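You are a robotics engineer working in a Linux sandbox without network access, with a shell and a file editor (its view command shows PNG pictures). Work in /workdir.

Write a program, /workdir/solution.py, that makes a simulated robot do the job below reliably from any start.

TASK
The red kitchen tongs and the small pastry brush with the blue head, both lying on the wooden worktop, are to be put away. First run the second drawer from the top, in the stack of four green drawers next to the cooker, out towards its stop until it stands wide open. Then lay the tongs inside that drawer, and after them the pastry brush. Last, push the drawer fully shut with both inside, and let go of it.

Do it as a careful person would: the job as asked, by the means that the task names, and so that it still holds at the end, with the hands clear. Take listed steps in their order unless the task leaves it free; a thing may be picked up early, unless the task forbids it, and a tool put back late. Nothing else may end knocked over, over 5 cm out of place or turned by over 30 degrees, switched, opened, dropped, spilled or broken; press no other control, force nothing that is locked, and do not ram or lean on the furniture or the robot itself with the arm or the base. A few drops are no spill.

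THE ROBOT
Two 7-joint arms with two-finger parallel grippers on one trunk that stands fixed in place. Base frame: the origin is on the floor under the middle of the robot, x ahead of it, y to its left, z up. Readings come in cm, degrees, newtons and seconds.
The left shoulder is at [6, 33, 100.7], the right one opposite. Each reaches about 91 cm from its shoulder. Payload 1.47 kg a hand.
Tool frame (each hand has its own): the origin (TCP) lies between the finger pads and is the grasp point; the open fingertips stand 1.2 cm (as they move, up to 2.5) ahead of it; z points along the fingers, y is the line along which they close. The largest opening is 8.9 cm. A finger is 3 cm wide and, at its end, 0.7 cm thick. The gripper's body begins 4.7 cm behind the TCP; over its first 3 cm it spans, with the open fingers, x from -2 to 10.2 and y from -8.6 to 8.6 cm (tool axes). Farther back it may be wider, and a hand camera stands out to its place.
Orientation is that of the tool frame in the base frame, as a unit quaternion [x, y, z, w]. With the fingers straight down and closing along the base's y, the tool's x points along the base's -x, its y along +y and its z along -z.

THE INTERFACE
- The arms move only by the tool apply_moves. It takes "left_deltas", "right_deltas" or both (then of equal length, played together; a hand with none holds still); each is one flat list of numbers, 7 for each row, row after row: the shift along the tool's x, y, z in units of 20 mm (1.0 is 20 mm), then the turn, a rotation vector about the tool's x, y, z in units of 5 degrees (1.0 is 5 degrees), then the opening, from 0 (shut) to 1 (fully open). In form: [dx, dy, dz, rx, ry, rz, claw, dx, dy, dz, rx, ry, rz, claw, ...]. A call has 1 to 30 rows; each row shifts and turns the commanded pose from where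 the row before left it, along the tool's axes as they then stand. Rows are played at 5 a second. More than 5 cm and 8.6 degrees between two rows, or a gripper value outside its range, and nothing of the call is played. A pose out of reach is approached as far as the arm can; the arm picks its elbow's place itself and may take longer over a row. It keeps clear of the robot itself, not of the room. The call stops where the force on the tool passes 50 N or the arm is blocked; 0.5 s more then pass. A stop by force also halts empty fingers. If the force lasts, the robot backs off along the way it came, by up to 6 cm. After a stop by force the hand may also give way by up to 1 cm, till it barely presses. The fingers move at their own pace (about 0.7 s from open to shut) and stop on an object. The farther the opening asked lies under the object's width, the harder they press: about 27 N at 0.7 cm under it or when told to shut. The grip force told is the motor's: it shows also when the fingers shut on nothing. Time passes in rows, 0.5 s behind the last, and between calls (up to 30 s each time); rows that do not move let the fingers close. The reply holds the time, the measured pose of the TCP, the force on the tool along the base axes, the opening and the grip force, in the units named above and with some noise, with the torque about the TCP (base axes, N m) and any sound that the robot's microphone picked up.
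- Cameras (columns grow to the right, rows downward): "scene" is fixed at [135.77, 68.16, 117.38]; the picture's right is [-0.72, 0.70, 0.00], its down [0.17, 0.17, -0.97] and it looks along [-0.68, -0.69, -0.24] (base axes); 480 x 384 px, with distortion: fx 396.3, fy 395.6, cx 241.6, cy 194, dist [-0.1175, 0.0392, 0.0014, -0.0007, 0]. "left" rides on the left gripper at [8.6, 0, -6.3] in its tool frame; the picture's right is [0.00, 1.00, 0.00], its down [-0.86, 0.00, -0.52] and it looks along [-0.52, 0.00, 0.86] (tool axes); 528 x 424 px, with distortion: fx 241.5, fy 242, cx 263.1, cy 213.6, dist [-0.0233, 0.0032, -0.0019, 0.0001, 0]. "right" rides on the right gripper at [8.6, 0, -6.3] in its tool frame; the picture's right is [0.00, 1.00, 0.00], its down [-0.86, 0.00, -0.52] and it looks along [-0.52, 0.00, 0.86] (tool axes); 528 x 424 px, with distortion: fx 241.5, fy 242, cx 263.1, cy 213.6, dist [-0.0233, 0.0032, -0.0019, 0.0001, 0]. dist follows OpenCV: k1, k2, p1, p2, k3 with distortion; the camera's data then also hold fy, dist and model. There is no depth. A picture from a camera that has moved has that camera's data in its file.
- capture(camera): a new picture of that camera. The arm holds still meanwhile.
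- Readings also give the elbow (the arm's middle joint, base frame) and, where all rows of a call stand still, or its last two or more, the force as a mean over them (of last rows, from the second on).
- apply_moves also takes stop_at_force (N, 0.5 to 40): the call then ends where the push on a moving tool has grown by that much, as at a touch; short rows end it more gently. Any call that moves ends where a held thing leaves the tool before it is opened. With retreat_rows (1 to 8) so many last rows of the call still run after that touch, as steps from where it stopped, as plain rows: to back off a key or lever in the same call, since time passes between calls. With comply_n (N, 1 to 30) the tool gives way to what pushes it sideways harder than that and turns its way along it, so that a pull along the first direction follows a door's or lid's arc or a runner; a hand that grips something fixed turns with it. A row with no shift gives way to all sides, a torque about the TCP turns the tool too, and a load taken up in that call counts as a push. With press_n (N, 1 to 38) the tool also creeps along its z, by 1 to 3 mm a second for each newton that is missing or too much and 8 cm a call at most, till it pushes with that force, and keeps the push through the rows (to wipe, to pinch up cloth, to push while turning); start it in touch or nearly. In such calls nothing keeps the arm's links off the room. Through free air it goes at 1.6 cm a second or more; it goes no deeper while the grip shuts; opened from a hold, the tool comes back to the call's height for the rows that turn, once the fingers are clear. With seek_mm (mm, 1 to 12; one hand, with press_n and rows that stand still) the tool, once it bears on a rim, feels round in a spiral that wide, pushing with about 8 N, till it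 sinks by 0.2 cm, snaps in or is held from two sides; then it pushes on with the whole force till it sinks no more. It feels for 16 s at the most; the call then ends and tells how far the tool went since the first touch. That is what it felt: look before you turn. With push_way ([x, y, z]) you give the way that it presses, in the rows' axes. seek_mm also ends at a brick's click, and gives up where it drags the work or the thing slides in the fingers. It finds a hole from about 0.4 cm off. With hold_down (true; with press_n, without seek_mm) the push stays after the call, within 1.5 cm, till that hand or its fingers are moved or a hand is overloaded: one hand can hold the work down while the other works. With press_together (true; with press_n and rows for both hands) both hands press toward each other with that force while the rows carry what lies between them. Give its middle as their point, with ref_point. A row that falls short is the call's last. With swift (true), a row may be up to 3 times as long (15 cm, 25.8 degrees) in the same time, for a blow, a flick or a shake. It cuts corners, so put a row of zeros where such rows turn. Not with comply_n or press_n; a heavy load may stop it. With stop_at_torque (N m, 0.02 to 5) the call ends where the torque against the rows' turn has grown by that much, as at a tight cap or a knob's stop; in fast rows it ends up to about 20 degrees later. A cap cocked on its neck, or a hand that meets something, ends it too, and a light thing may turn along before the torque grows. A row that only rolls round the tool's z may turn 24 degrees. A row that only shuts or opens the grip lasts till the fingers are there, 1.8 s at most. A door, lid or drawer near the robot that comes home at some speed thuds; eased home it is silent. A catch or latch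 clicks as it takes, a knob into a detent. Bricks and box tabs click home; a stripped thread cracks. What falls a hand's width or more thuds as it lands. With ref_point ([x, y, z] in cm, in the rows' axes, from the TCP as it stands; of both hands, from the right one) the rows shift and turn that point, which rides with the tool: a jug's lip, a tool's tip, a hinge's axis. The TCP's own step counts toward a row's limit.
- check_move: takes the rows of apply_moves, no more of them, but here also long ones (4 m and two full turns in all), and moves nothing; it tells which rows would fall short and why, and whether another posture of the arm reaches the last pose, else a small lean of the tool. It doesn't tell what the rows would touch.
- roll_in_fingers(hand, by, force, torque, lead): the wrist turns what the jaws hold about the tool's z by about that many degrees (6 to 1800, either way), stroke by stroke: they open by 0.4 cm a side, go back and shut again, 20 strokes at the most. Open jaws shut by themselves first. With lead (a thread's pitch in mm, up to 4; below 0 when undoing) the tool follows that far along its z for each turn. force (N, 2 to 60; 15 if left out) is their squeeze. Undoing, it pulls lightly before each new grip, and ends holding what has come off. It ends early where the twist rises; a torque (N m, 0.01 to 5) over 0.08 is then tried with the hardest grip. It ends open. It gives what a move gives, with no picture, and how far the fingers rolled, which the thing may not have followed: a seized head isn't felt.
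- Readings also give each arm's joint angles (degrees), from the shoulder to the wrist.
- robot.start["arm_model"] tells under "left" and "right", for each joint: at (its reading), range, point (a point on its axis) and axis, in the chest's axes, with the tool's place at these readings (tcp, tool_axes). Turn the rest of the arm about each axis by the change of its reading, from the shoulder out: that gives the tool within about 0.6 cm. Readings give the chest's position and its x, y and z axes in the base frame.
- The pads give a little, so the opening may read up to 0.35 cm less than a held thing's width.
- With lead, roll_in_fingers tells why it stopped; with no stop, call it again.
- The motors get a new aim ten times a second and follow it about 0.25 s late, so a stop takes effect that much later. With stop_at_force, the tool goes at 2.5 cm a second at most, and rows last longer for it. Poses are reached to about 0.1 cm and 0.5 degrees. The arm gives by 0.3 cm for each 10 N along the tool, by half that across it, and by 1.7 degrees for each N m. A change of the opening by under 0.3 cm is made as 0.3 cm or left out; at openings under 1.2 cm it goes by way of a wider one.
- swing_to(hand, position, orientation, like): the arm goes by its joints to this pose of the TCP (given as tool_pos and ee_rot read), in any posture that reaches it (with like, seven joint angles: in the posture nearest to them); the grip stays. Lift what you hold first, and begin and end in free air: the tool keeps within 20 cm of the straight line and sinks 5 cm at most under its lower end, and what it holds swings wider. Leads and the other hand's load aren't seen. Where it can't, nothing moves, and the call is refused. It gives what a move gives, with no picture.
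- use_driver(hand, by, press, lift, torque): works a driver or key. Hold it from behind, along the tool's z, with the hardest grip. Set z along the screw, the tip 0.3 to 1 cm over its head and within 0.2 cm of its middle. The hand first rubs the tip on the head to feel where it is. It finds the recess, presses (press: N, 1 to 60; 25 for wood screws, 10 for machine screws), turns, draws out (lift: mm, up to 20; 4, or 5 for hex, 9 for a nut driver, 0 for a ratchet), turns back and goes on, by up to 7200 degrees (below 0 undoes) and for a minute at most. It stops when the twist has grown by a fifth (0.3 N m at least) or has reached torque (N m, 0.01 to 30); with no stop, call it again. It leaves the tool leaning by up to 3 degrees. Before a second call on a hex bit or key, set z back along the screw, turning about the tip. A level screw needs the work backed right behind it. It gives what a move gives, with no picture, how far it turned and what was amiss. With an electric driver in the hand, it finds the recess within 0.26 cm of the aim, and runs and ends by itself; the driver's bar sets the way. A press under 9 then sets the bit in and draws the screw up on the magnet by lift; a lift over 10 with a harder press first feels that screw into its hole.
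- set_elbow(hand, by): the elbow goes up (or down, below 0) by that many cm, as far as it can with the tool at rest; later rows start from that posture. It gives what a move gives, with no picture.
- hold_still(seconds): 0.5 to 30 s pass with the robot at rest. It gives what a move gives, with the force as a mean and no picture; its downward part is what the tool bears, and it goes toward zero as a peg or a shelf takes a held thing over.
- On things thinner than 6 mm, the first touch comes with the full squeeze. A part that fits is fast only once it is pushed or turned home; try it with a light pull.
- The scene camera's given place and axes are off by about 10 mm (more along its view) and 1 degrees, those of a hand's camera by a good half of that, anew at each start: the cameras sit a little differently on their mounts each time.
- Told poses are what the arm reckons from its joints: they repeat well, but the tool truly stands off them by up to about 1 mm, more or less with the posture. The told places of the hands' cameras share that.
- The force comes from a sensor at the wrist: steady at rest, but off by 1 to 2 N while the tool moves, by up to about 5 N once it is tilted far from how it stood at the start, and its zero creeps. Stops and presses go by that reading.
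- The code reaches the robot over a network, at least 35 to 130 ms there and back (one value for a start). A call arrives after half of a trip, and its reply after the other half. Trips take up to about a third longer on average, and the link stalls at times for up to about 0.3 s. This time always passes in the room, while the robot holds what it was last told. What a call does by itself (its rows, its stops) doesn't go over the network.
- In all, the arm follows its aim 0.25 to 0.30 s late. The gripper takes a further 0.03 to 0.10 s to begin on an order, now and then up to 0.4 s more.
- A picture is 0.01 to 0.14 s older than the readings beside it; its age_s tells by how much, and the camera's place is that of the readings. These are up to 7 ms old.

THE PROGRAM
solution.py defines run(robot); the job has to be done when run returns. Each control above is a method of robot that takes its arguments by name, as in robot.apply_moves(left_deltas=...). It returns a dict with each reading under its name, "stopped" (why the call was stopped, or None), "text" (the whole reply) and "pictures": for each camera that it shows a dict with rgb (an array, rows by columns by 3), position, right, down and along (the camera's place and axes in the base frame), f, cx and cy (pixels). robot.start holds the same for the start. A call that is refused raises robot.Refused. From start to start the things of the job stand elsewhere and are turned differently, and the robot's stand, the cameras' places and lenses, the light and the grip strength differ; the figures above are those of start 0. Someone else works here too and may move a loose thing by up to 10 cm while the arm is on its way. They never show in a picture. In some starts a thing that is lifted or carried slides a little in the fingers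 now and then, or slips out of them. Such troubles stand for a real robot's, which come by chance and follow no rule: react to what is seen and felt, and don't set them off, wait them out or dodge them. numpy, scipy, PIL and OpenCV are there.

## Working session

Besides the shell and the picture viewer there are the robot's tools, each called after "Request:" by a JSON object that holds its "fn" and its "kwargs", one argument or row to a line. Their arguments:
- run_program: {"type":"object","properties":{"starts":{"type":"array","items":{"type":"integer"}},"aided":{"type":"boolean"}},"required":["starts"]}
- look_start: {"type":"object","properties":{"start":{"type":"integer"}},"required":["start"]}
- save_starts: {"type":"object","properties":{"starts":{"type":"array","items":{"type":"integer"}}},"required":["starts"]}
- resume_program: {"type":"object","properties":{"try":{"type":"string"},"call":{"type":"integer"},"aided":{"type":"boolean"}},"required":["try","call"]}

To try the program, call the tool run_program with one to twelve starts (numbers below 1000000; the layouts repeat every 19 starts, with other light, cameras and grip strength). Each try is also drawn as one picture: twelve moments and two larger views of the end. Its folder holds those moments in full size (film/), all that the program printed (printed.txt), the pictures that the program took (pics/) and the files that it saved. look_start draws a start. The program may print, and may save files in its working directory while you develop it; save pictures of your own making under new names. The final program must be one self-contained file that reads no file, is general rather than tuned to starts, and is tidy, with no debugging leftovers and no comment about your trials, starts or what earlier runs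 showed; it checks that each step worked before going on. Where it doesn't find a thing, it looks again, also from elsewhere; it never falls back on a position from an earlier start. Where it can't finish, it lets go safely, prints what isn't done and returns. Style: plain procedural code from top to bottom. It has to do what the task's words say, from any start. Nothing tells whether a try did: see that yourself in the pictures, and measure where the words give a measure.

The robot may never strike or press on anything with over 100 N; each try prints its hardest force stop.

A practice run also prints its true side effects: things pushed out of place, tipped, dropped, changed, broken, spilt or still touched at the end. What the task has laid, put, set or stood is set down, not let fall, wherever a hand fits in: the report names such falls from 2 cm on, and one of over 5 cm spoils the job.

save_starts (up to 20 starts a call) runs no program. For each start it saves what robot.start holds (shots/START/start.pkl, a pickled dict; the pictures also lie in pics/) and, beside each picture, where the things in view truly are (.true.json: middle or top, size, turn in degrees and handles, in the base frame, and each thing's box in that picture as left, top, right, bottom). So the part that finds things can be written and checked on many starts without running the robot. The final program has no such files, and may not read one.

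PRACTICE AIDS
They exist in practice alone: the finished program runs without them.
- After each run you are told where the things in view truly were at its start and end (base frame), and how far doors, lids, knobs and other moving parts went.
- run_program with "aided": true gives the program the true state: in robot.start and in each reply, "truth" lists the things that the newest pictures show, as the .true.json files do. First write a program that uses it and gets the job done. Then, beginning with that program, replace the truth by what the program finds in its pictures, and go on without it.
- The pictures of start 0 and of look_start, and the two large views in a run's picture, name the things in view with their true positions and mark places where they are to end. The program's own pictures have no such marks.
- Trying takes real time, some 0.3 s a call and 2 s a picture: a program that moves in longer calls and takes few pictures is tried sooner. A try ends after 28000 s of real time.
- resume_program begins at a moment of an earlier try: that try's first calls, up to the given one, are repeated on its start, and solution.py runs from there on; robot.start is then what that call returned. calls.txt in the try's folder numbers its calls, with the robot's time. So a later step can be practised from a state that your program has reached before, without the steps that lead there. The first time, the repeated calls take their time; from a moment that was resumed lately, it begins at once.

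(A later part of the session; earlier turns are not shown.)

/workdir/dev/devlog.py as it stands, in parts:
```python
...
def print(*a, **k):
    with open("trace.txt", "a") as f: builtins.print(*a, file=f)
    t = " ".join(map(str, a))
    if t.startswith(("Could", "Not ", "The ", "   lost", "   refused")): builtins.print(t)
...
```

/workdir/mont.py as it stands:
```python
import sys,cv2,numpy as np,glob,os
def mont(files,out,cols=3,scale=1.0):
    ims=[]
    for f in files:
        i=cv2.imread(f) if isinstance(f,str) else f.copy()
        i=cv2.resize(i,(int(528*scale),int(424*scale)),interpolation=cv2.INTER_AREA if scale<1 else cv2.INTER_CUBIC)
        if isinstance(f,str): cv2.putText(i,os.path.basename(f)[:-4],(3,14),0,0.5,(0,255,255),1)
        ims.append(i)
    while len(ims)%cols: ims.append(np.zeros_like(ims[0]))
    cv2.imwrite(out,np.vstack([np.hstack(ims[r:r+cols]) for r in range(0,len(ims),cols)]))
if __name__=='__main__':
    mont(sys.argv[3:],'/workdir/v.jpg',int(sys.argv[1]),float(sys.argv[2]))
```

Request:
{"fn": "run_program", "kwargs": {
  "starts": [12017,12018,12019,12020,12021,12022,12023,12024,12025,12026]
}}

```text
start 12017: the program ran to its end; ended at 320 s after 137 calls; force stops 0; side effects: none; picture: runs/026_start12017/film.png
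truly, at the start (base frame, cm): second left kitchen unit drawer middle [85.4, -25.3, 61.0], slid to 0.0 (shut 0.0, open 45.5); tongs middle [82.1, -11.9, 88.5], turned -7.0 degrees; pastry brush middle [54.8, -39.4, 87.6], turned 14.0 degrees; lemon middle [46.3, -72.4, 94.7], turned 169.0 degrees; clementine middle [43.6, -71.7, 89.8], turned 135.0 degrees; fruit bowl middle [46.0, -75.7, 90.9], turned 135.0 degrees; clementine middle [49.2, -72.7, 89.7], turned 136.0 degrees; pepper middle [46.2, -79.5, 91.2], turned 164.0 degrees; banana middle [53.0, -76.9, 94.2], turned 175.0 degrees; coffee press lid middle [60.5, -84.5, 104.6], turned 135.0 degrees; coffee press plunger middle [60.5, -84.5, 93.6], slid to 12.5 (shut 0.0, open 12.5); coffee press middle [62.3, -86.3, 95.8], turned 135.0 degrees; oat box middle [50.6, -101.5, 99.2], turned 127.0 degrees
truly, at the end (base frame, cm): second left kitchen unit drawer middle [85.4, -25.3, 61.0], slid to 0.0 (shut 0.0, open 45.5); lemon middle [46.3, -72.4, 94.7], turned 169.0 degrees; clementine middle [43.6, -71.7, 89.8], turned 135.0 degrees; clementine middle [49.2, -72.7, 89.7], turned 136.0 degrees; fruit bowl middle [46.0, -75.7, 90.9], turned 135.0 degrees; pepper middle [46.2, -79.5, 91.2], turned 164.0 degrees; banana middle [53.0, -76.9, 94.2], turned 175.0 degrees; dishwasher program dial middle [45.4, -33.1, 75.1], turned to 0.0 degrees (shut 0.0, open 240.0)
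truly, parts that move: second left kitchen unit drawer slides from 0 (shut) to 455 (open) mm: 0 at the start, 0 to 455 on the way, 0 at the end; coffee press plunger slides from 0 (shut) to 125 (open) mm: 125 at the start, 125 to 125 on the way, 125 at the end; dishwasher program dial turns from 0 (shut) to 240 (open) degrees: 0 at the start, 0 to 0 on the way, 0 at the end; top left kitchen unit drawer slides from 0 (shut) to 455 (open) mm: 0 at the start, 0 to 0 on the way, 0 at the end; cooker front right knob turns from 180 (shut) to 0 (open) degrees: 180 at the start, 180 to 180 on the way, 180 at the end; cooker back right knob turns from 180 (shut) to 0 (open) degrees: 180 at the start, 180 to 180 on the way, 180 at the end; oven temperature knob turns from 0 (shut) to 260 (open) degrees: -0 at the start, -0 to -0 on the way, -0 at the end; dishwasher power button slides from 0 (shut) to 2 (open) mm: -0 at the start, -0 to -0 on the way, -0 at the end
The tongs and the pastry brush are in the drawer, and the drawer is shut.

start 12018: the program ran to its end; ended at 353 s after 156 calls; force stops 0; side effects: none; picture: runs/026_start12018/film.png
truly, at the start (base frame, cm): second left kitchen unit drawer middle [88.9, -28.8, 61.0], slid to 0.0 (shut 0.0, open 45.5); tongs middle [82.9, -22.7, 88.5], turned -55.0 degrees; pastry brush middle [69.2, -48.1, 87.6], turned 142.0 degrees; dishwasher program dial middle [48.9, -36.6, 75.1], turned to 0.0 degrees (shut 0.0, open 240.0); dishwasher power button middle [56.6, -30.2, 74.5], slid to -0.0 (shut 0.0, open 0.2)
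truly, at the end (base frame, cm): second left kitchen unit drawer middle [88.9, -28.8, 61.0], slid to -0.0 (shut 0.0, open 45.5); lemon middle [49.9, -75.9, 94.7], turned 169.0 degrees; clementine middle [47.1, -75.2, 89.8], turned 135.0 degrees; dishwasher program dial middle [48.9, -36.6, 75.1], turned to 0.0 degrees (shut 0.0, open 240.0); fruit bowl middle [49.5, -79.2, 90.9], turned 135.0 degrees
truly, parts that move: second left kitchen unit drawer slides from 0 (shut) to 455 (open) mm: 0 at the start, 0 to 455 on the way, -0 at the end; dishwasher program dial turns from 0 (shut) to 240 (open) degrees: 0 at the start, 0 to 0 on the way, 0 at the end; dishwasher power button slides from 0 (shut) to 2 (open) mm: -0 at the start, -0 to -0 on the way, -0 at the end; dishwasher start button slides from 0 (shut) to 2 (open) mm: -0 at the start, -0 to -0 on the way, -0 at the end; cooker front right knob turns from 180 (shut) to 0 (open) degrees: 180 at the start, 180 to 180 on the way, 180 at the end; top left kitchen unit drawer slides from 0 (shut) to 455 (open) mm: 0 at the start, 0 to 0 on the way, 0 at the end; cooker back right knob turns from 180 (shut) to 0 (open) degrees: 180 at the start, 180 to 180 on the way, 180 at the end; third left kitchen unit drawer slides from 0 (shut) to 455 (open) mm: 0 at the start, 0 to 0 on the way, 0 at the end
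The pastry brush slipped out of the fingers; looking where it lies.
The tongs and the pastry brush are in the drawer, and the drawer is shut.

start 12019: the program ran to its end; ended at 425 s after 190 calls; force stops 0; side effects: none; picture: runs/026_start12019/film.png
truly, at the start (base frame, cm): second left kitchen unit drawer middle [81.8, 28.8, 61.0], slid to 0.0 (shut 0.0, open 45.5); tongs middle [76.0, 34.9, 88.5], turned 115.0 degrees; pastry brush middle [91.1, 12.2, 87.6], turned 127.0 degrees; cooker front right knob middle [43.3, 33.0, 78.7], turned to 180.0 degrees (shut 180.0, open 0.0); cooker back right knob middle [37.7, 38.7, 78.7], turned to 180.0 degrees (shut 180.0, open 0.0); oven temperature knob middle [31.3, 45.0, 78.7], turned to -0.0 degrees (shut 0.0, open 260.0)
truly, at the end (base frame, cm): second left kitchen unit drawer middle [81.8, 28.8, 61.0], slid to -0.0 (shut 0.0, open 45.5); oven temperature knob middle [31.3, 45.0, 78.7], turned to -0.0 degrees (shut 0.0, open 260.0); oven function knob middle [24.9, 51.4, 78.7], turned to -0.0 degrees (shut 0.0, open 90.0); cooker back right knob middle [37.7, 38.7, 78.7], turned to 180.0 degrees (shut 180.0, open 0.0); cooker back left knob middle [18.6, 57.8, 78.7], turned to 180.0 degrees (shut 180.0, open 0.0); hood fan switch middle [52.2, 48.7, 137.1], slid to 0.0 (shut 0.0, open 3.6); cooker front right knob middle [43.3, 33.0, 78.7], turned to 180.0 degrees (shut 180.0, open 0.0); cooker front left knob middle [12.9, 63.4, 78.7], turned to 180.0 degrees (shut 180.0, open 0.0); hood visor middle [53.5, 67.0, 137.3], slid to 11.5 (shut 0.0, open 11.5)
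truly, parts that move: second left kitchen unit drawer slides from 0 (shut) to 455 (open) mm: 0 at the start, 0 to 455 on the way, -0 at the end; cooker front right knob turns from 180 (shut) to 0 (open) degrees: 180 at the start, 180 to 180 on the way, 180 at the end; cooker back right knob turns from 180 (shut) to 0 (open) degrees: 180 at the start, 180 to 180 on the way, 180 at the end; oven temperature knob turns from 0 (shut) to 260 (open) degrees: -0 at the start, -0 to -0 on the way, -0 at the end; oven function knob turns from 0 (shut) to 90 (open) degrees: -0 at the start, -0 to -0 on the way, -0 at the end; cooker back left knob turns from 180 (shut) to 0 (open) degrees: 180 at the start, 180 to 180 on the way, 180 at the end; cooker front left knob turns from 180 (shut) to 0 (open) degrees: 180 at the start, 180 to 180 on the way, 180 at the end; hood visor slides from 0 (shut) to 115 (open) mm: 115 at the start, 115 to 115 on the way, 115 at the end
The tongs slipped out of the fingers; looking where it lies.
The tongs slipped out of the fingers; looking where it lies.
The tongs and the pastry brush are in the drawer, and the drawer is shut.

start 12020: the program ran to its end; ended at 353 s after 152 calls; force stops 0; side effects: none; picture: runs/026_start12020/film.png
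truly, at the start (base frame, cm): second left kitchen unit drawer middle [85.4, -25.3, 61.0], slid to 0.0 (shut 0.0, open 45.5); tongs middle [71.8, -17.7, 88.2], turned -80.0 degrees; pastry brush middle [75.0, -52.2, 87.6], turned -53.0 degrees; dishwasher program dial middle [45.4, -33.1, 75.1], turned to 0.0 degrees (shut 0.0, open 240.0); dishwasher power button middle [53.1, -26.6, 74.5], slid to -0.0 (shut 0.0, open 0.2)
truly, at the end (base frame, cm): second left kitchen unit drawer middle [85.4, -25.3, 61.0], slid to 0.0 (shut 0.0, open 45.5); lemon middle [46.3, -72.4, 94.7], turned 169.0 degrees; clementine middle [43.6, -71.7, 89.8], turned 135.0 degrees; clementine middle [49.2, -72.7, 89.7], turned 136.0 degrees; fruit bowl middle [46.0, -75.7, 90.9], turned 135.0 degrees; dishwasher program dial middle [45.4, -33.1, 75.1], turned to 0.0 degrees (shut 0.0, open 240.0); pepper middle [46.2, -79.5, 91.2], turned 164.0 degrees; banana middle [53.0, -76.9, 94.2], turned 175.0 degrees
truly, parts that move: second left kitchen unit drawer slides from 0 (shut) to 455 (open) mm: 0 at the start, 0 to 455 on the way, 0 at the end; dishwasher program dial turns from 0 (shut) to 240 (open) degrees: 0 at the start, 0 to 0 on the way, 0 at the end; dishwasher power button slides from 0 (shut) to 2 (open) mm: -0 at the start, -0 to -0 on the way, -0 at the end; dishwasher start button slides from 0 (shut) to 2 (open) mm: -0 at the start, -0 to -0 on the way, -0 at the end; cooker front right knob turns from 180 (shut) to 0 (open) degrees: 180 at the start, 180 to 180 on the way, 180 at the end; cooker back right knob turns from 180 (shut) to 0 (open) degrees: 180 at the start, 180 to 180 on the way, 180 at the end; top left kitchen unit drawer slides from 0 (shut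) to 455 (open) mm: 0 at the start, 0 to 0 on the way, 0 at the end; third left kitchen unit drawer slides from 0 (shut) to 455 (open) mm: 0 at the start, 0 to 0 on the way, 0 at the end
The tongs and the pastry brush are in the drawer, and the drawer is shut.

start 12021: the program ran to its end; ended at 354 s after 161 calls; force stops 0; side effects: none; picture: runs/026_start12021/film.png
truly, at the start (base frame, cm): second left kitchen unit drawer middle [81.8, 28.8, 61.0], slid to 0.0 (shut 0.0, open 45.5); tongs middle [82.4, 41.3, 88.5], turned -46.0 degrees; pastry brush middle [61.2, 20.6, 87.6], turned -48.0 degrees; cooker front right knob middle [43.3, 33.0, 78.7], turned to 180.0 degrees (shut 180.0, open 0.0); cooker back right knob middle [37.7, 38.7, 78.7], turned to 180.0 degrees (shut 180.0, open 0.0); oven temperature knob middle [31.3, 45.0, 78.7], turned to -0.0 degrees (shut 0.0, open 260.0); oven function knob middle [24.9, 51.4, 78.7], turned to -0.0 degrees (shut 0.0, open 90.0)
truly, at the end (base frame, cm): second left kitchen unit drawer middle [81.8, 28.8, 61.0], slid to 0.0 (shut 0.0, open 45.5); tongs middle [88.1, 25.8, 60.7], turned -151.0 degrees; pastry brush middle [78.6, 35.0, 59.8], turned 32.0 degrees; oven temperature knob middle [31.3, 45.0, 78.7], turned to -0.0 degrees (shut 0.0, open 260.0); oven function knob middle [24.9, 51.4, 78.7], turned to -0.0 degrees (shut 0.0, open 90.0); cooker back right knob middle [37.7, 38.7, 78.7], turned to 180.0 degrees (shut 180.0, open 0.0); cooker back left knob middle [18.6, 57.8, 78.7], turned to 180.0 degrees (shut 180.0, open 0.0); cooker front right knob middle [43.3, 33.0, 78.7], turned to 180.0 degrees (shut 180.0, open 0.0); cooker front left knob middle [12.9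, 63.4, 78.7], turned to 180.0 degrees (shut 180.0, open 0.0); hood fan switch middle [52.2, 48.7, 137.1], slid to 0.0 (shut 0.0, open 3.6)
truly, parts that move: second left kitchen unit drawer slides from 0 (shut) to 455 (open) mm: 0 at the start, 0 to 455 on the way, 0 at the end; cooker front right knob turns from 180 (shut) to 0 (open) degrees: 180 at the start, 180 to 180 on the way, 180 at the end; cooker back right knob turns from 180 (shut) to 0 (open) degrees: 180 at the start, 180 to 180 on the way, 180 at the end; oven temperature knob turns from 0 (shut) to 260 (open) degrees: -0 at the start, -0 to -0 on the way, -0 at the end; oven function knob turns from 0 (shut) to 90 (open) degrees: -0 at the start, -0 to -0 on the way, -0 at the end; cooker back left knob turns from 180 (shut) to 0 (open) degrees: 180 at the start, 180 to 180 on the way, 180 at the end; cooker front left knob turns from 180 (shut) to 0 (open) degrees: 180 at the start, 180 to 180 on the way, 180 at the end; hood fan switch slides from 0 (shut) to 36 (open) mm: 0 at the start, 0 to 0 on the way, 0 at the end
The tongs slipped out of the fingers; looking where it lies.
The tongs and the pastry brush are in the drawer, and the drawer is shut.

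start 12022: the program ran to its end; ended at 307 s after 135 calls; force stops 0; side effects: none; picture: runs/026_start12022/film.png
truly, at the start (base frame, cm): second left kitchen unit drawer middle [78.3, -32.3, 61.0], slid to 0.0 (shut 0.0, open 45.5); tongs middle [89.5, -21.0, 88.5], turned 154.0 degrees; pastry brush middle [76.7, -34.3, 87.6], turned -21.0 degrees; dishwasher power button middle [46.0, -33.7, 74.5], slid to -0.0 (shut 0.0, open 0.2); dishwasher program dial middle [38.3, -40.1, 75.1], turned to 0.0 degrees (shut 0.0, open 240.0)
truly, at the end (base frame, cm): second left kitchen unit drawer middle [78.3, -32.3, 61.0], slid to -0.0 (shut 0.0, open 45.5); dishwasher program dial middle [38.3, -40.1, 75.1], turned to 0.0 degrees (shut 0.0, open 240.0); lemon middle [39.3, -79.4, 94.7], turned 169.0 degrees; clementine middle [36.5, -78.8, 89.8], turned 135.0 degrees; clementine middle [42.2, -79.7, 89.7], turned 136.0 degrees; fruit bowl middle [38.9, -82.7, 90.9], turned 135.0 degrees
truly, parts that move: second left kitchen unit drawer slides from 0 (shut) to 455 (open) mm: 0 at the start, 0 to 455 on the way, -0 at the end; dishwasher power button slides from 0 (shut) to 2 (open) mm: -0 at the start, -0 to -0 on the way, -0 at the end; dishwasher program dial turns from 0 (shut) to 240 (open) degrees: 0 at the start, 0 to 0 on the way, 0 at the end; dishwasher start button slides from 0 (shut) to 2 (open) mm: -0 at the start, -0 to -0 on the way, -0 at the end; cooker front right knob turns from 180 (shut) to 0 (open) degrees: 180 at the start, 180 to 180 on the way, 180 at the end; cooker back right knob turns from 180 (shut) to 0 (open) degrees: 180 at the start, 180 to 180 on the way, 180 at the end; top left kitchen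 unit drawer slides from 0 (shut) to 455 (open) mm: 0 at the start, 0 to 0 on the way, 0 at the end; oven temperature knob turns from 0 (shut) to 260 (open) degrees: -0 at the start, -0 to -0 on the way, -0 at the end
The tongs and the pastry brush are in the drawer, and the drawer is shut.

start 12023: the program ran to its end; ended at 341 s after 144 calls; force stops 0; side effects: none; picture: runs/026_start12023/film.png
truly, at the start (base frame, cm): second left kitchen unit drawer middle [71.2, -46.5, 61.0], slid to 0.0 (shut 0.0, open 45.5); tongs middle [84.1, -47.3, 88.5], turned -20.0 degrees; pastry brush middle [76.2, -73.3, 87.6], turned -95.0 degrees; dishwasher power button middle [38.9, -47.8, 74.5], slid to -0.0 (shut 0.0, open 0.2)
truly, at the end (base frame, cm): second left kitchen unit drawer middle [71.2, -46.5, 61.0], slid to -0.0 (shut 0.0, open 45.5); dishwasher program dial middle [31.2, -54.3, 75.1], turned to 0.0 degrees (shut 0.0, open 240.0)
truly, parts that move: second left kitchen unit drawer slides from 0 (shut) to 455 (open) mm: 0 at the start, 0 to 383.1 on the way, -0 at the end; dishwasher power button slides from 0 (shut) to 2 (open) mm: -0 at the start, -0 to -0 on the way, -0 at the end; dishwasher program dial turns from 0 (shut) to 240 (open) degrees: 0 at the start, 0 to 0 on the way, 0 at the end; top left kitchen unit drawer slides from 0 (shut) to 455 (open) mm: 0 at the start, 0 to 0 on the way, 0 at the end; cooker front right knob turns from 180 (shut) to 0 (open) degrees: 180 at the start, 180 to 180 on the way, 180 at the end; cooker back right knob turns from 180 (shut) to 0 (open) degrees: 180 at the start, 180 to 180 on the way, 180 at the end; oven temperature knob turns from 0 (shut) to 260 (open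) degrees: -0 at the start, -0 to -0 on the way, -0 at the end; third left kitchen unit drawer slides from 0 (shut) to 455 (open) mm: 0 at the start, 0 to 0 on the way, 0 at the end
The tongs and the pastry brush are in the drawer, and the drawer is shut.

start 12024: the program ran to its end; ended at 322 s after 137 calls; force stops 0; side effects: none; picture: runs/026_start12024/film.png
truly, at the start (base frame, cm): second left kitchen unit drawer middle [85.4, -25.3, 61.0], slid to 0.0 (shut 0.0, open 45.5); tongs middle [80.2, -19.8, 88.5], turned -18.0 degrees; pastry brush middle [51.9, -50.8, 87.6], turned 146.0 degrees; dishwasher program dial middle [45.4, -33.1, 75.1], turned to 0.0 degrees (shut 0.0, open 240.0); dishwasher power button middle [53.1, -26.6, 74.5], slid to -0.0 (shut 0.0, open 0.2)
truly, at the end (base frame, cm): second left kitchen unit drawer middle [85.4, -25.3, 61.0], slid to 0.0 (shut 0.0, open 45.5); lemon middle [46.3, -72.4, 94.7], turned 169.0 degrees; clementine middle [43.6, -71.7, 89.8], turned 135.0 degrees; clementine middle [49.2, -72.7, 89.7], turned 136.0 degrees; fruit bowl middle [46.0, -75.7, 90.9], turned 135.0 degrees; dishwasher program dial middle [45.4, -33.1, 75.1], turned to 0.0 degrees (shut 0.0, open 240.0); pepper middle [46.2, -79.5, 91.2], turned 164.0 degrees; banana middle [53.0, -76.9, 94.2], turned 175.0 degrees
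truly, parts that move: second left kitchen unit drawer slides from 0 (shut) to 455 (open) mm: 0 at the start, 0 to 455 on the way, 0 at the end; dishwasher program dial turns from 0 (shut) to 240 (open) degrees: 0 at the start, 0 to 0 on the way, 0 at the end; dishwasher power button slides from 0 (shut) to 2 (open) mm: -0 at the start, -0 to -0 on the way, -0 at the end; dishwasher start button slides from 0 (shut) to 2 (open) mm: -0 at the start, -0 to -0 on the way, -0 at the end; cooker front right knob turns from 180 (shut) to 0 (open) degrees: 180 at the start, 180 to 180 on the way, 180 at the end; cooker back right knob turns from 180 (shut) to 0 (open) degrees: 180 at the start, 180 to 180 on the way, 180 at the end; top left kitchen unit drawer slides from 0 (shut) to 455 (open) mm: 0 at the start, 0 to 0 on the way, 0 at the end; oven temperature knob turns from 0 (shut) to 260 (open) degrees: -0 at the start, -0 to -0 on the way, -0 at the end
The tongs and the pastry brush are in the drawer, and the drawer is shut.

start 12025: the program ran to its end; ended at 310 s after 135 calls; force stops 0; side effects: none; picture: runs/026_start12025/film.png
truly, at the start (base frame, cm): second left kitchen unit drawer middle [88.9, -28.8, 61.0], slid to 0.0 (shut 0.0, open 45.5); tongs middle [84.2, -20.3, 88.5], turned 140.0 degrees; pastry brush middle [60.5, -34.6, 87.6], turned -179.0 degrees; dishwasher program dial middle [48.9, -36.6, 75.1], turned to 0.0 degrees (shut 0.0, open 240.0)
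truly, at the end (base frame, cm): second left kitchen unit drawer middle [88.9, -28.8, 61.0], slid to -0.0 (shut 0.0, open 45.5); dishwasher start button middle [31.9, -54.9, 74.5], slid to -0.0 (shut 0.0, open 0.2); lemon middle [49.9, -75.9, 94.7], turned 169.0 degrees; dishwasher program dial middle [48.9, -36.6, 75.1], turned to 0.0 degrees (shut 0.0, open 240.0); clementine middle [52.8, -76.2, 89.7], turned 136.0 degrees; fruit bowl middle [49.5, -79.2, 90.9], turned 135.0 degrees
truly, parts that move: second left kitchen unit drawer slides from 0 (shut) to 455 (open) mm: 0 at the start, 0 to 455 on the way, -0 at the end; dishwasher program dial turns from 0 (shut) to 240 (open) degrees: 0 at the start, 0 to 0 on the way, 0 at the end; dishwasher start button slides from 0 (shut) to 2 (open) mm: -0 at the start, -0 to -0 on the way, -0 at the end; dishwasher power button slides from 0 (shut) to 2 (open) mm: -0 at the start, -0 to -0 on the way, -0 at the end; cooker front right knob turns from 180 (shut) to 0 (open) degrees: 180 at the start, 180 to 180 on the way, 180 at the end; top left kitchen unit drawer slides from 0 (shut) to 455 (open) mm: 0 at the start, 0 to 0 on the way, 0 at the end; cooker back right knob turns from 180 (shut) to 0 (open) degrees: 180 at the start, 180 to 180 on the way, 180 at the end; oven temperature knob turns from 0 (shut) to 260 (open) degrees: -0 at the start, -0 to -0 on the way, -0 at the end
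The tongs and the pastry brush are in the drawer, and the drawer is shut.

start 12026: the program ran to its end; ended at 304 s after 128 calls; force stops 0; side effects: none; picture: runs/026_start12026/film.png
truly, at the start (base frame, cm): second left kitchen unit drawer middle [88.9, -28.8, 61.0], slid to 0.0 (shut 0.0, open 45.5); tongs middle [83.8, -27.5, 88.5], turned -13.0 degrees; pastry brush middle [66.9, -43.3, 87.6], turned -47.0 degrees; dishwasher program dial middle [48.9, -36.6, 75.1], turned to 0.0 degrees (shut 0.0, open 240.0); dishwasher power button middle [56.6, -30.2, 74.5], slid to -0.0 (shut 0.0, open 0.2)
truly, at the end (base frame, cm): second left kitchen unit drawer middle [88.9, -28.8, 61.0], slid to 0.0 (shut 0.0, open 45.5); lemon middle [49.9, -75.9, 94.7], turned 169.0 degrees; clementine middle [47.1, -75.2, 89.8], turned 135.0 degrees; dishwasher program dial middle [48.9, -36.6, 75.1], turned to 0.0 degrees (shut 0.0, open 240.0); clementine middle [52.8, -76.2, 89.7], turned 136.0 degrees; fruit bowl middle [49.5, -79.2, 90.9], turned 135.0 degrees
truly, parts that move: second left kitchen unit drawer slides from 0 (shut) to 455 (open) mm: 0 at the start, 0 to 455 on the way, 0 at the end; dishwasher program dial turns from 0 (shut) to 240 (open) degrees: 0 at the start, 0 to 0 on the way, 0 at the end; dishwasher power button slides from 0 (shut) to 2 (open) mm: -0 at the start, -0 to -0 on the way, -0 at the end; dishwasher start button slides from 0 (shut) to 2 (open) mm: -0 at the start, -0 to -0 on the way, -0 at the end; cooker front right knob turns from 180 (shut) to 0 (open) degrees: 180 at the start, 180 to 180 on the way, 180 at the end; cooker back right knob turns from 180 (shut) to 0 (open) degrees: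 180 at the start, 180 to 180 on the way, 180 at the end; top left kitchen unit drawer slides from 0 (shut) to 455 (open) mm: 0 at the start, 0 to 0 on the way, 0 at the end; oven temperature knob turns from 0 (shut) to 260 (open) degrees: -0 at the start, -0 to -0 on the way, -0 at the end
The tongs and the pastry brush are in the drawer, and the drawer is shut.
```

```bash
cd /workdir && cat dev/ends.py && python dev/ends.py runs/026_start* && cp v.jpg v26.jpg && python dev/ends.py runs/025_start* && cp v.jpg v25.jpg && ls runs/026_start12017 && md5sum solution.py
```

```text
import sys,glob,os,json
sys.path.insert(0,'/workdir')
import cv2,numpy as np
from mont import mont
ims=[]
for d in sys.argv[1:]:
    pics=sorted(glob.glob(d+'/pics/*.png'))
    i=cv2.imread(pics[-2]); cv2.putText(i,d[-8:].strip('_start')+' '+os.path.basename(pics[-2]),(3,24),0,0.8,(0,255,255),2); ims.append(i)
mont(ims,'/workdir/v.jpg',4,0.7)
calls.txt
film
film.png
pics
printed.txt
solution.py
7d194fd94134a80b27e1a4a086ad3eaf  solution.py
```

View /workdir/v26.jpg

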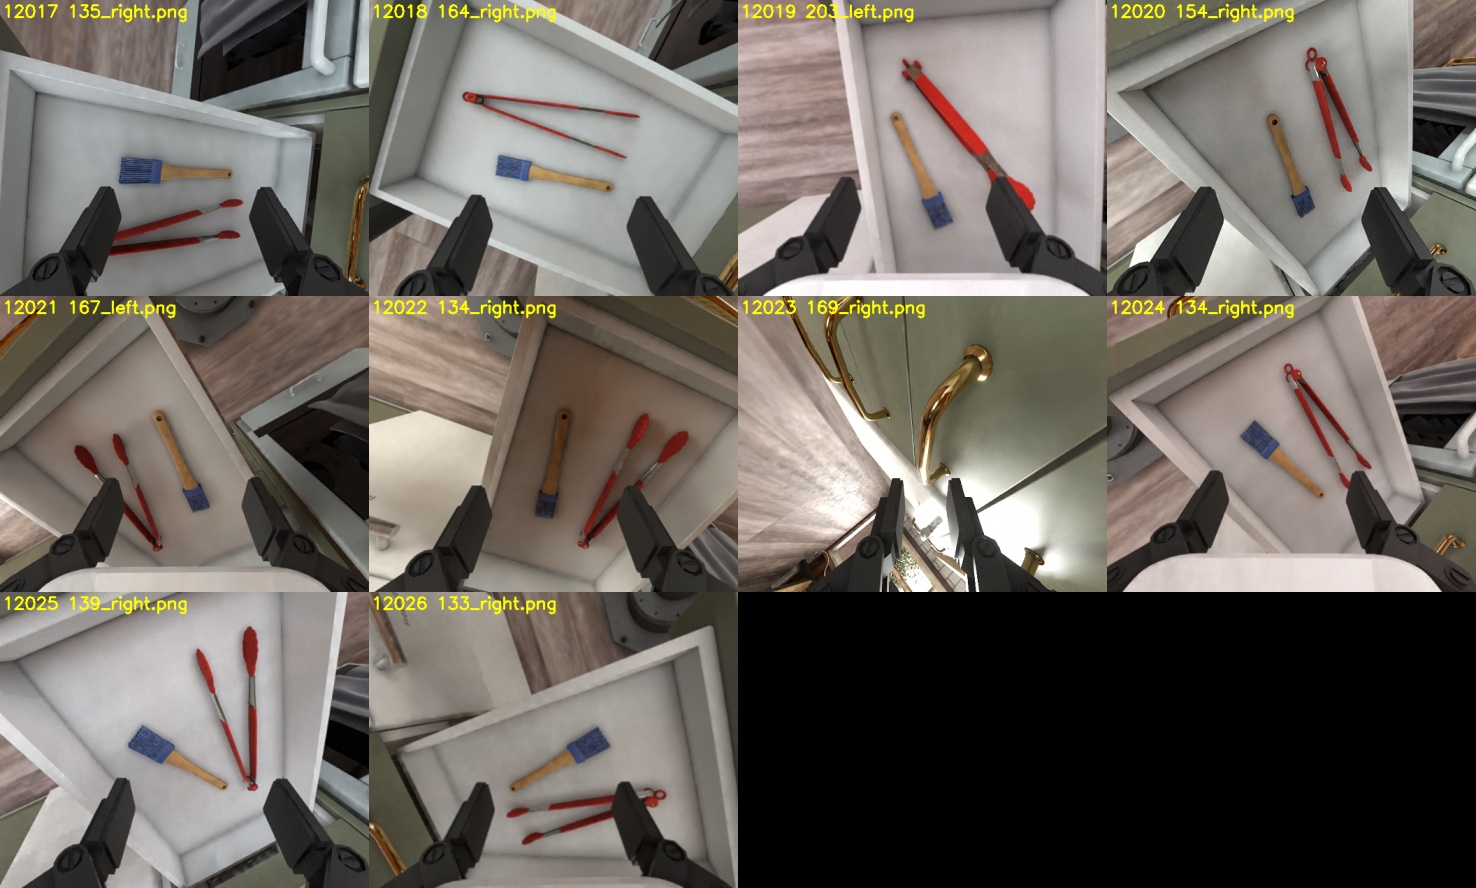

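View /workdir/v25.jpg

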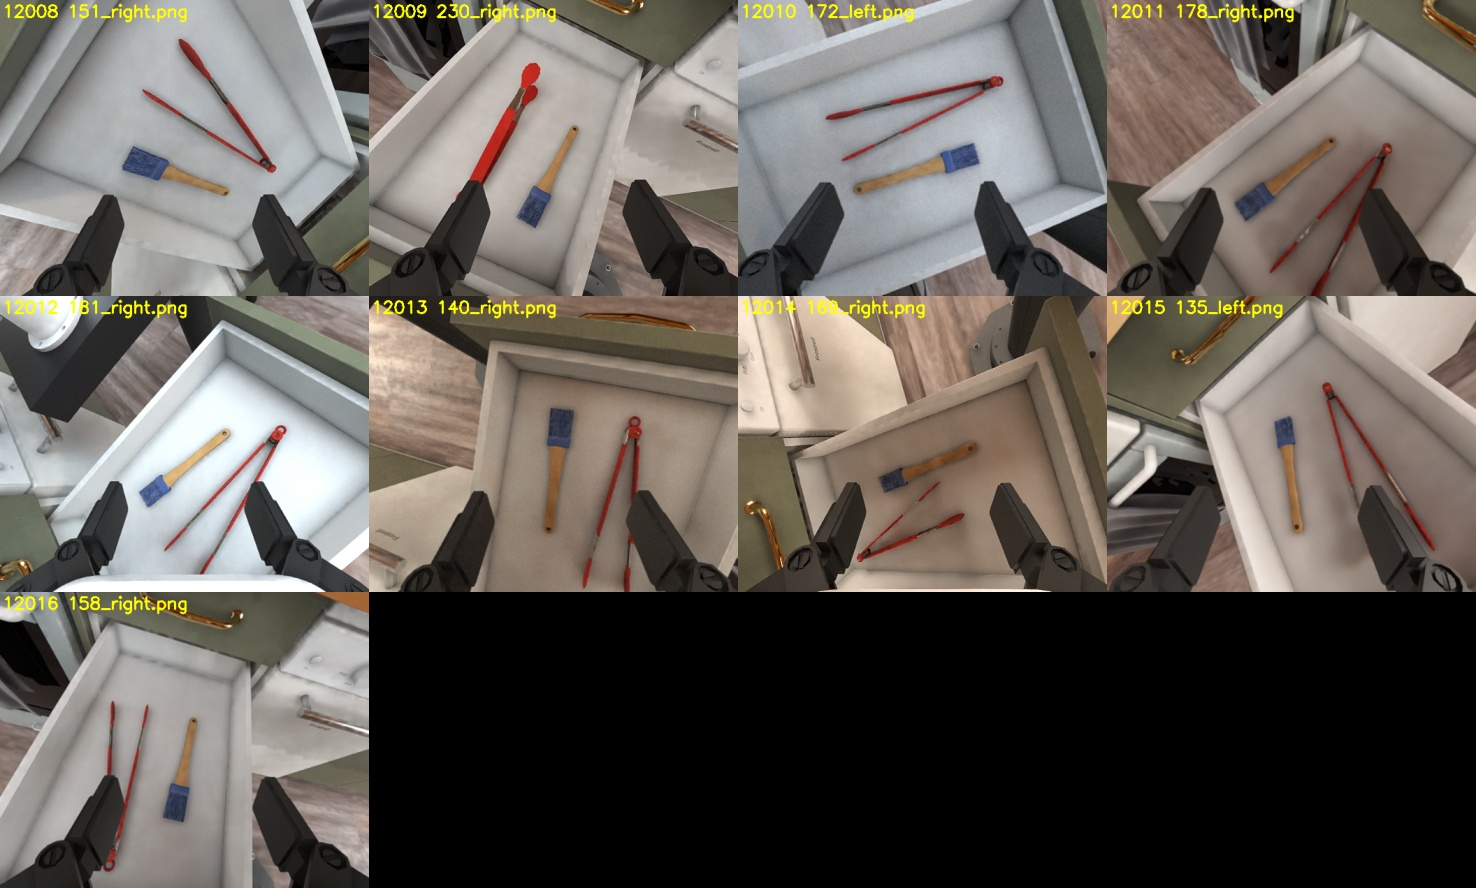

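```bash
cd /workdir && python - <<'E'
import glob,os,cv2
from mont import mont
pics=sorted(glob.glob('runs/026_start12023/pics/*.png'))
ims=[]
for p in pics[-8:]:
    i=cv2.imread(p); i=cv2.resize(i,(528,424)); cv2.putText(i,os.path.basename(p),(3,24),0,0.8,(0,255,255),2); ims.append(i)
mont(ims,'/workdir/v.jpg',4,0.7)
E
cat runs/026_start12023/printed.txt; for d in runs/025_start* runs/026_start*; do echo "$d $(grep -c slipped $d/printed.txt) $(md5sum < $d/solution.py)"; done
```

```text
The tongs and the pastry brush are in the drawer, and the drawer is shut.
runs/025_start12008 0 7d194fd94134a80b27e1a4a086ad3eaf  -
runs/025_start12009 3 7d194fd94134a80b27e1a4a086ad3eaf  -
runs/025_start12010 0 7d194fd94134a80b27e1a4a086ad3eaf  -
runs/025_start12011 2 7d194fd94134a80b27e1a4a086ad3eaf  -
runs/025_start12012 2 7d194fd94134a80b27e1a4a086ad3eaf  -
runs/025_start12013 0 7d194fd94134a80b27e1a4a086ad3eaf  -
runs/025_start12014 1 7d194fd94134a80b27e1a4a086ad3eaf  -
runs/025_start12015 0 7d194fd94134a80b27e1a4a086ad3eaf  -
runs/025_start12016 1 7d194fd94134a80b27e1a4a086ad3eaf  -
runs/026_start12017 0 7d194fd94134a80b27e1a4a086ad3eaf  -
runs/026_start12018 1 7d194fd94134a80b27e1a4a086ad3eaf  -
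runs/026_start12019 2 7d194fd94134a80b27e1a4a086ad3eaf  -
runs/026_start12020 0 7d194fd94134a80b27e1a4a086ad3eaf  -
runs/026_start12021 1 7d194fd94134a80b27e1a4a086ad3eaf  -
runs/026_start12022 0 7d194fd94134a80b27e1a4a086ad3eaf  -
runs/026_start12023 0 7d194fd94134a80b27e1a4a086ad3eaf  -
runs/026_start12024 0 7d194fd94134a80b27e1a4a086ad3eaf  -
runs/026_start12025 0 7d194fd94134a80b27e1a4a086ad3eaf  -
runs/026_start12026 0 7d194fd94134a80b27e1a4a086ad3eaf  -
```

View /workdir/runs/026_start12023/film.png

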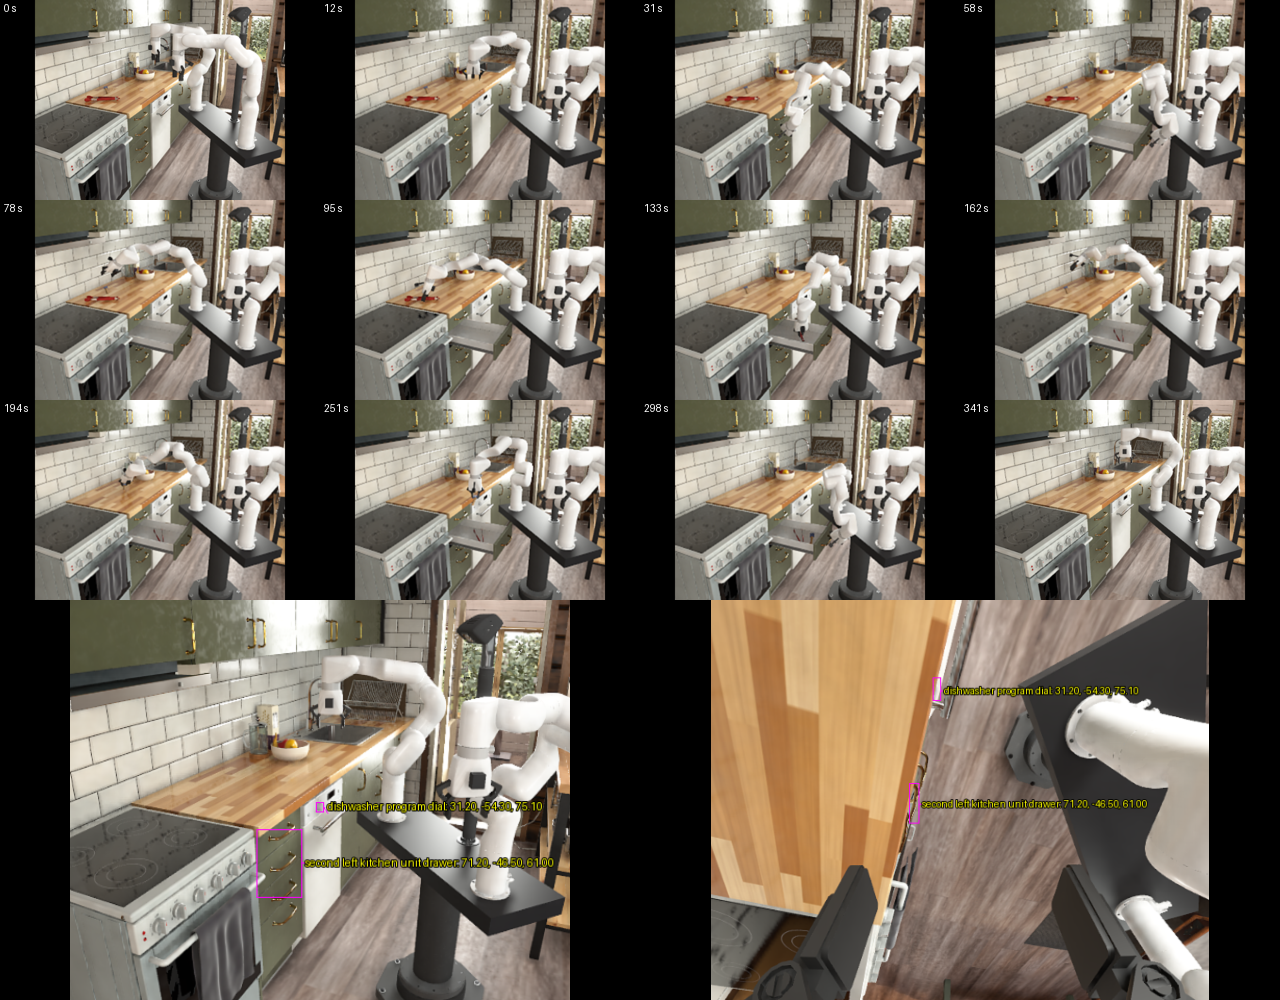

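View /workdir/v.jpg

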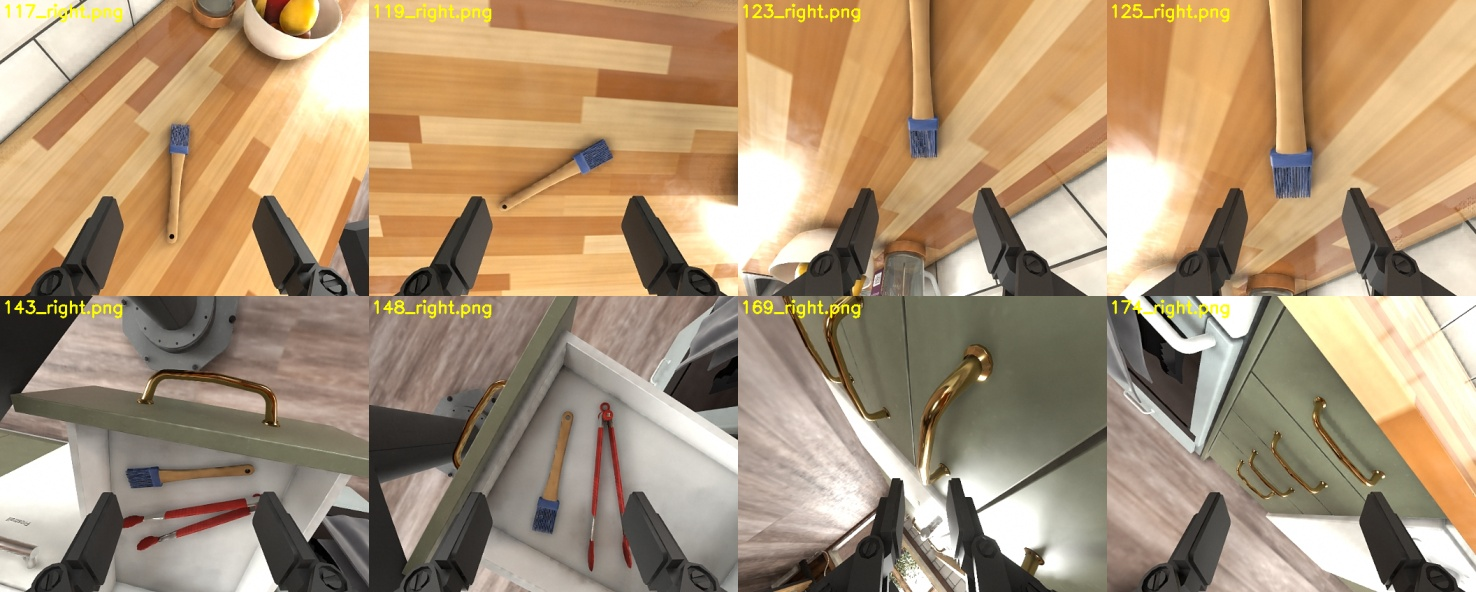

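```bash
cd /workdir && grep -nE "open\(|np\.load|pickle|imwrite|imread|truth|DEV|TODO" solution.py; python -m py_compile solution.py && echo compiles; sed -n 1,40p solution.py; for d in runs/025_start12009 runs/025_start12011 runs/025_start12012 runs/025_start12014 runs/025_start12016 runs/026_start12018 runs/026_start12019 runs/026_start12021; do echo "== $d"; cat $d/printed.txt; done; head -5 runs/026_start12019/calls.txt
```

```text
compiles
"""Put the tongs and the pastry brush away in the second drawer from the top.

Lengths are in cm and poses are 4 x 4 matrices in the robot's base frame.  The
kitchen's frame lies on the floor under the handles of the shut drawers: x points
out of the drawers, y runs along the worktop away from the cooker.  Only shapes
are given here; where the kitchen and the things stand is found in the pictures.
"""
from types import SimpleNamespace

import cv2
import numpy as np
from scipy.optimize import least_squares
from scipy.spatial import cKDTree
from scipy.spatial.transform import Rotation

S = SimpleNamespace()  # what the program knows at the moment; filled by run()

# ---------------------------------------------------------------- shapes

HANDS = ("left", "right")
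UP = np.array([0.0, 0.0, 1.0])
FULL_OPENING = 8.88
HANDLE_OPENING = 3.1
BAR_WIDTHS = (0.6, 2.2)  # the fingers' opening on the handle lies between these
GIVE = 0.02  # by how many cm the arm yields to a newton
WORKTOP_Z = 87.0
DRAWER_FLOOR_Z = 59.2
DRAWER_RIM_Z = 66.0
HANDLE_HEIGHTS = (76.0, 62.4, 48.8, 36.6)
HANDLE_Z = HANDLE_HEIGHTS[1]
DRAWER_TRAVEL = 45.5
DRAWER_INSIDE = np.array([[-53.6, -15.0], [-7.0, 15.0]])

# Boxes are given by two opposite corners.
KITCHEN_BOXES = np.array([
    [[-70, -22, 0], [-4, 260, 84]],       # base units
    [[-70, -22, 83], [0, 260, 87]],       # worktop
    [[-5, -9, 75.2], [0.7, 9, 76.8]],     # top handle
    [[-5, -9, 35], [0.7, 9, 50]],         # lower handles
    [[-5, 19, 0], [-0.5, 65, 83]],        # dishwasher
== runs/025_start12009
The tongs slipped out of the fingers; looking where it lies.
The tongs slipped out of the fingers; looking where it lies.
The pastry brush slipped out of the fingers; looking where it lies.
The tongs and the pastry brush are in the drawer, and the drawer is shut.
== runs/025_start12011
The tongs slipped out of the fingers; looking where it lies.
The tongs slipped out of the fingers; looking where it lies.
The tongs and the pastry brush are in the drawer, and the drawer is shut.
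== runs/025_start12012
The pastry brush slipped out of the fingers; looking where it lies.
The pastry brush slipped out of the fingers; looking where it lies.
The tongs and the pastry brush are in the drawer, and the drawer is shut.
== runs/025_start12014
The pastry brush slipped out of the fingers; looking where it lies.
The tongs and the pastry brush are in the drawer, and the drawer is shut.
== runs/025_start12016
The pastry brush slipped out of the fingers; looking where it lies.
The tongs and the pastry brush are in the drawer, and the drawer is shut.
== runs/026_start12018
The pastry brush slipped out of the fingers; looking where it lies.
The tongs and the pastry brush are in the drawer, and the drawer is shut.
== runs/026_start12019
The tongs slipped out of the fingers; looking where it lies.
The tongs slipped out of the fingers; looking where it lies.
The tongs and the pastry brush are in the drawer, and the drawer is shut.
== runs/026_start12021
The tongs slipped out of the fingers; looking where it lies.
The tongs and the pastry brush are in the drawer, and the drawer is shut.
1 3.2 s swing_to
2 6.0 s swing_to
3 6.0 s capture
4 6.1 s capture
5 6.3 s capture
```

```bash
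cd /workdir && python - <<'E'
import glob,os,cv2
from mont import mont
for tag,ds in (('a',['runs/026_start12018','runs/026_start12019','runs/026_start12021']),):
    ims=[]
    for d in ds:
        pics=sorted(glob.glob(d+'/pics/*.png'))
        print(d,len(pics))
        for p in pics[8:]:
            i=cv2.imread(p); i=cv2.resize(i,(528,424)); cv2.putText(i,d[-5:]+' '+os.path.basename(p)[:-4],(3,40),0,1.4,(0,255,255),3); ims.append(i)
    print(len(ims))
    mont(ims,'/workdir/v.jpg',10,0.34)
E
grep -n "slipped" -B25 -A25 solution.py | sed -n 1,110p
```

```text
runs/026_start12018 34
runs/026_start12019 38
runs/026_start12021 31
79
835-
836-
837-def awkwardness(poses):
838-    """How hard it is to grip a thing at these poses from straight above."""
839-    ways = [poses[..., :2, 3] - S.arms[hand].points[0, :2] for hand in HANDS]
840-    beyond = np.min([abs(np.linalg.norm(way, axis=-1) - 55) for way in ways], 0) - 8
841-    return np.maximum(beyond, 0) / 2
842-
843-
844-def worktop_places(thing):
845-    """Handier places on the worktop, and their costs."""
846-    out, along, heading = S.rng.uniform([-35, -15, -180], [-5, 52, 180], (6000, 3)).T
847-    local = flat_pose(out, along, WORKTOP_Z, heading)
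848-    x, y, _ = np.moveaxis(place(local, thing.outline), -1, 0)
849-    places = S.kitchen @ local
850-    cm, degrees = apart(thing.pose, places)
851-    good = (x.max(1) < 1) & (y.min(1) > -20) & (gap_to_other(thing, places) > 5)
852-    good &= awkwardness(places) < awkwardness(thing.pose) - 1.5
853-    return places[good], (awkwardness(places) + cm / 25 + degrees / 90)[good]
854-
855-
856-def carry_corners(lifted, targets):
857-    """Poses that a lifted thing passes on its way to each of the targets.
858-
859-    It is turned while it is still low over the worktop, and crosses the edge
860:    over the drawer's middle, where it would land inside if it slipped.
861-    """
862-    over = targets.copy()
863-    over[:, 2, 3] = lifted[:, 2, 3]
864-    gate = between(lifted, over, 0.6)
865-    if on_top(lifted[0]) and not on_top(targets[0]):
866-        gate = make_pose(place(S.kitchen, [[-5, 0, over[0, 2, 3]]]), over[:, :3, :3])
867-    return np.array([lifted, gate, over, shift(z=3) @ targets, targets])
868-
869-
870-def plan_onward(hand, thing, picks, targets, target_costs):
871-    """The cheapest way to go on from one of the picks to one of the targets, or None."""
872-    pick, target = S.rng.integers([len(picks.cost), len(targets)], size=(10000, 2)).T
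873-    lifted = picks.lifted[pick] @ inverse(picks.after[pick])
874-    corners = carry_corners(lifted, targets[target]) @ picks.after[pick]
875-    body, tips = hand_room(hand, corners[-1], picks.opening[pick], S.opened, thing)
876-    usable = within_reach(S.arms[hand], corners).all(0) & fits(body, tips)
877-    if on_top(targets[0]):  # it has to stay up there even if the fingers don't line it up
878-        usable &= on_worktop((corners[-1] @ inverse(picks.before[pick]))[:, :3, 3], 4)
879-    costs = picks.cost[pick] + target_costs[target] + apart(lifted, targets[target])[1] / 150
880-    order = np.argsort(costs + want_of_room(body))
881-    order = order[usable[order]]
882-    chosen = np.concatenate([order[:150], order[150::len(order) // 150 + 1]])
883-    if not len(chosen):
884-        return None
885-    pick, target = pick[chosen], target[chosen]
--
1263-    back_off(hand)
1264-    return False
1265-
1266-
1267-def back_off(hand):
1268-    move(hand, [shift(z=4) @ S.aim[hand], hover_over(S.aim[hand])], 15)
1269-
1270-
1271-def set_down(hand, goal):
1272-    """Lower the load until its support bears it; tell how far above the goal that was."""
1273-    if move(hand, [shift(z=1.5) @ goal], 7):
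1274-        move(hand, [shift(z=-4.5) @ goal], 5, 0.15)
1275-    return S.aim[hand][2, 3] - goal[2, 3]
1276-
1277-
1278-def carry(job, thing):
1279-    """Take the gripped thing to its target and let go; if that is blocked, back (then False)."""
1280-    hand, route, taken_at = job.hand, job.route, S.aim[job.hand]
1281-    lifted = shift(z=route[0, 2, 3] - taken_at[2, 3]) @ taken_at
1282-    move(hand, [lifted], 15)
1283-    arrived = holds(hand, job.widths) and move(hand, route[1:-1])
1284-    if arrived and holds(hand, job.widths):
1285-        arrived = set_down(hand, route[-1]) < 2.0
1286-    thing.fell = not holds(hand, job.widths)
1287-    if thing.fell:
1288:        print(f"The {thing.name} slipped out of the fingers; looking where it lies.")
1289-        last = S.aim[hand] @ inverse(job.after)
1290-        level = WORKTOP_Z if on_worktop(last[None, :3, 3], 0)[0] else DRAWER_FLOOR_Z
1291-        thing.pose = flat_pose(*last[:2, 3], level, heading_of(last))
1292-    elif arrived:
1293-        thing.pose = job.target
1294-    else:
1295-        print(f"The way was blocked; laying the {thing.name} back.")
1296-        passed = route[1:apart(route, S.aim[hand])[0].argmin()]
1297-        move(hand, [*passed[::-1], lifted, shift(z=1.5) @ taken_at], 20)
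1298-        set_down(hand, taken_at)
1299-    set_opening(hand, job.opening)
1300-    back_off(hand)
1301-    return arrived or thing.fell
1302-
1303-
1304-def put_away(thing):
1305-    """Lay the thing in the drawer; if it falls in, lay it anew where it is easy to get at."""
1306-    for _ in range(14):
1307-        find_thing(thing)
1308-        outline = place(thing.pose, thing.outline)
1309-        inside = in_drawer(outline, -1).all() and outline[:, 2].max() < DRAWER_RIM_Z
1310-        under_worktop = on_worktop(outline, -1).any()
1311-        if inside and (under_worktop or not thing.fell):
1312-            return
1313-        job, thing.fell = plan_job(thing), False
```

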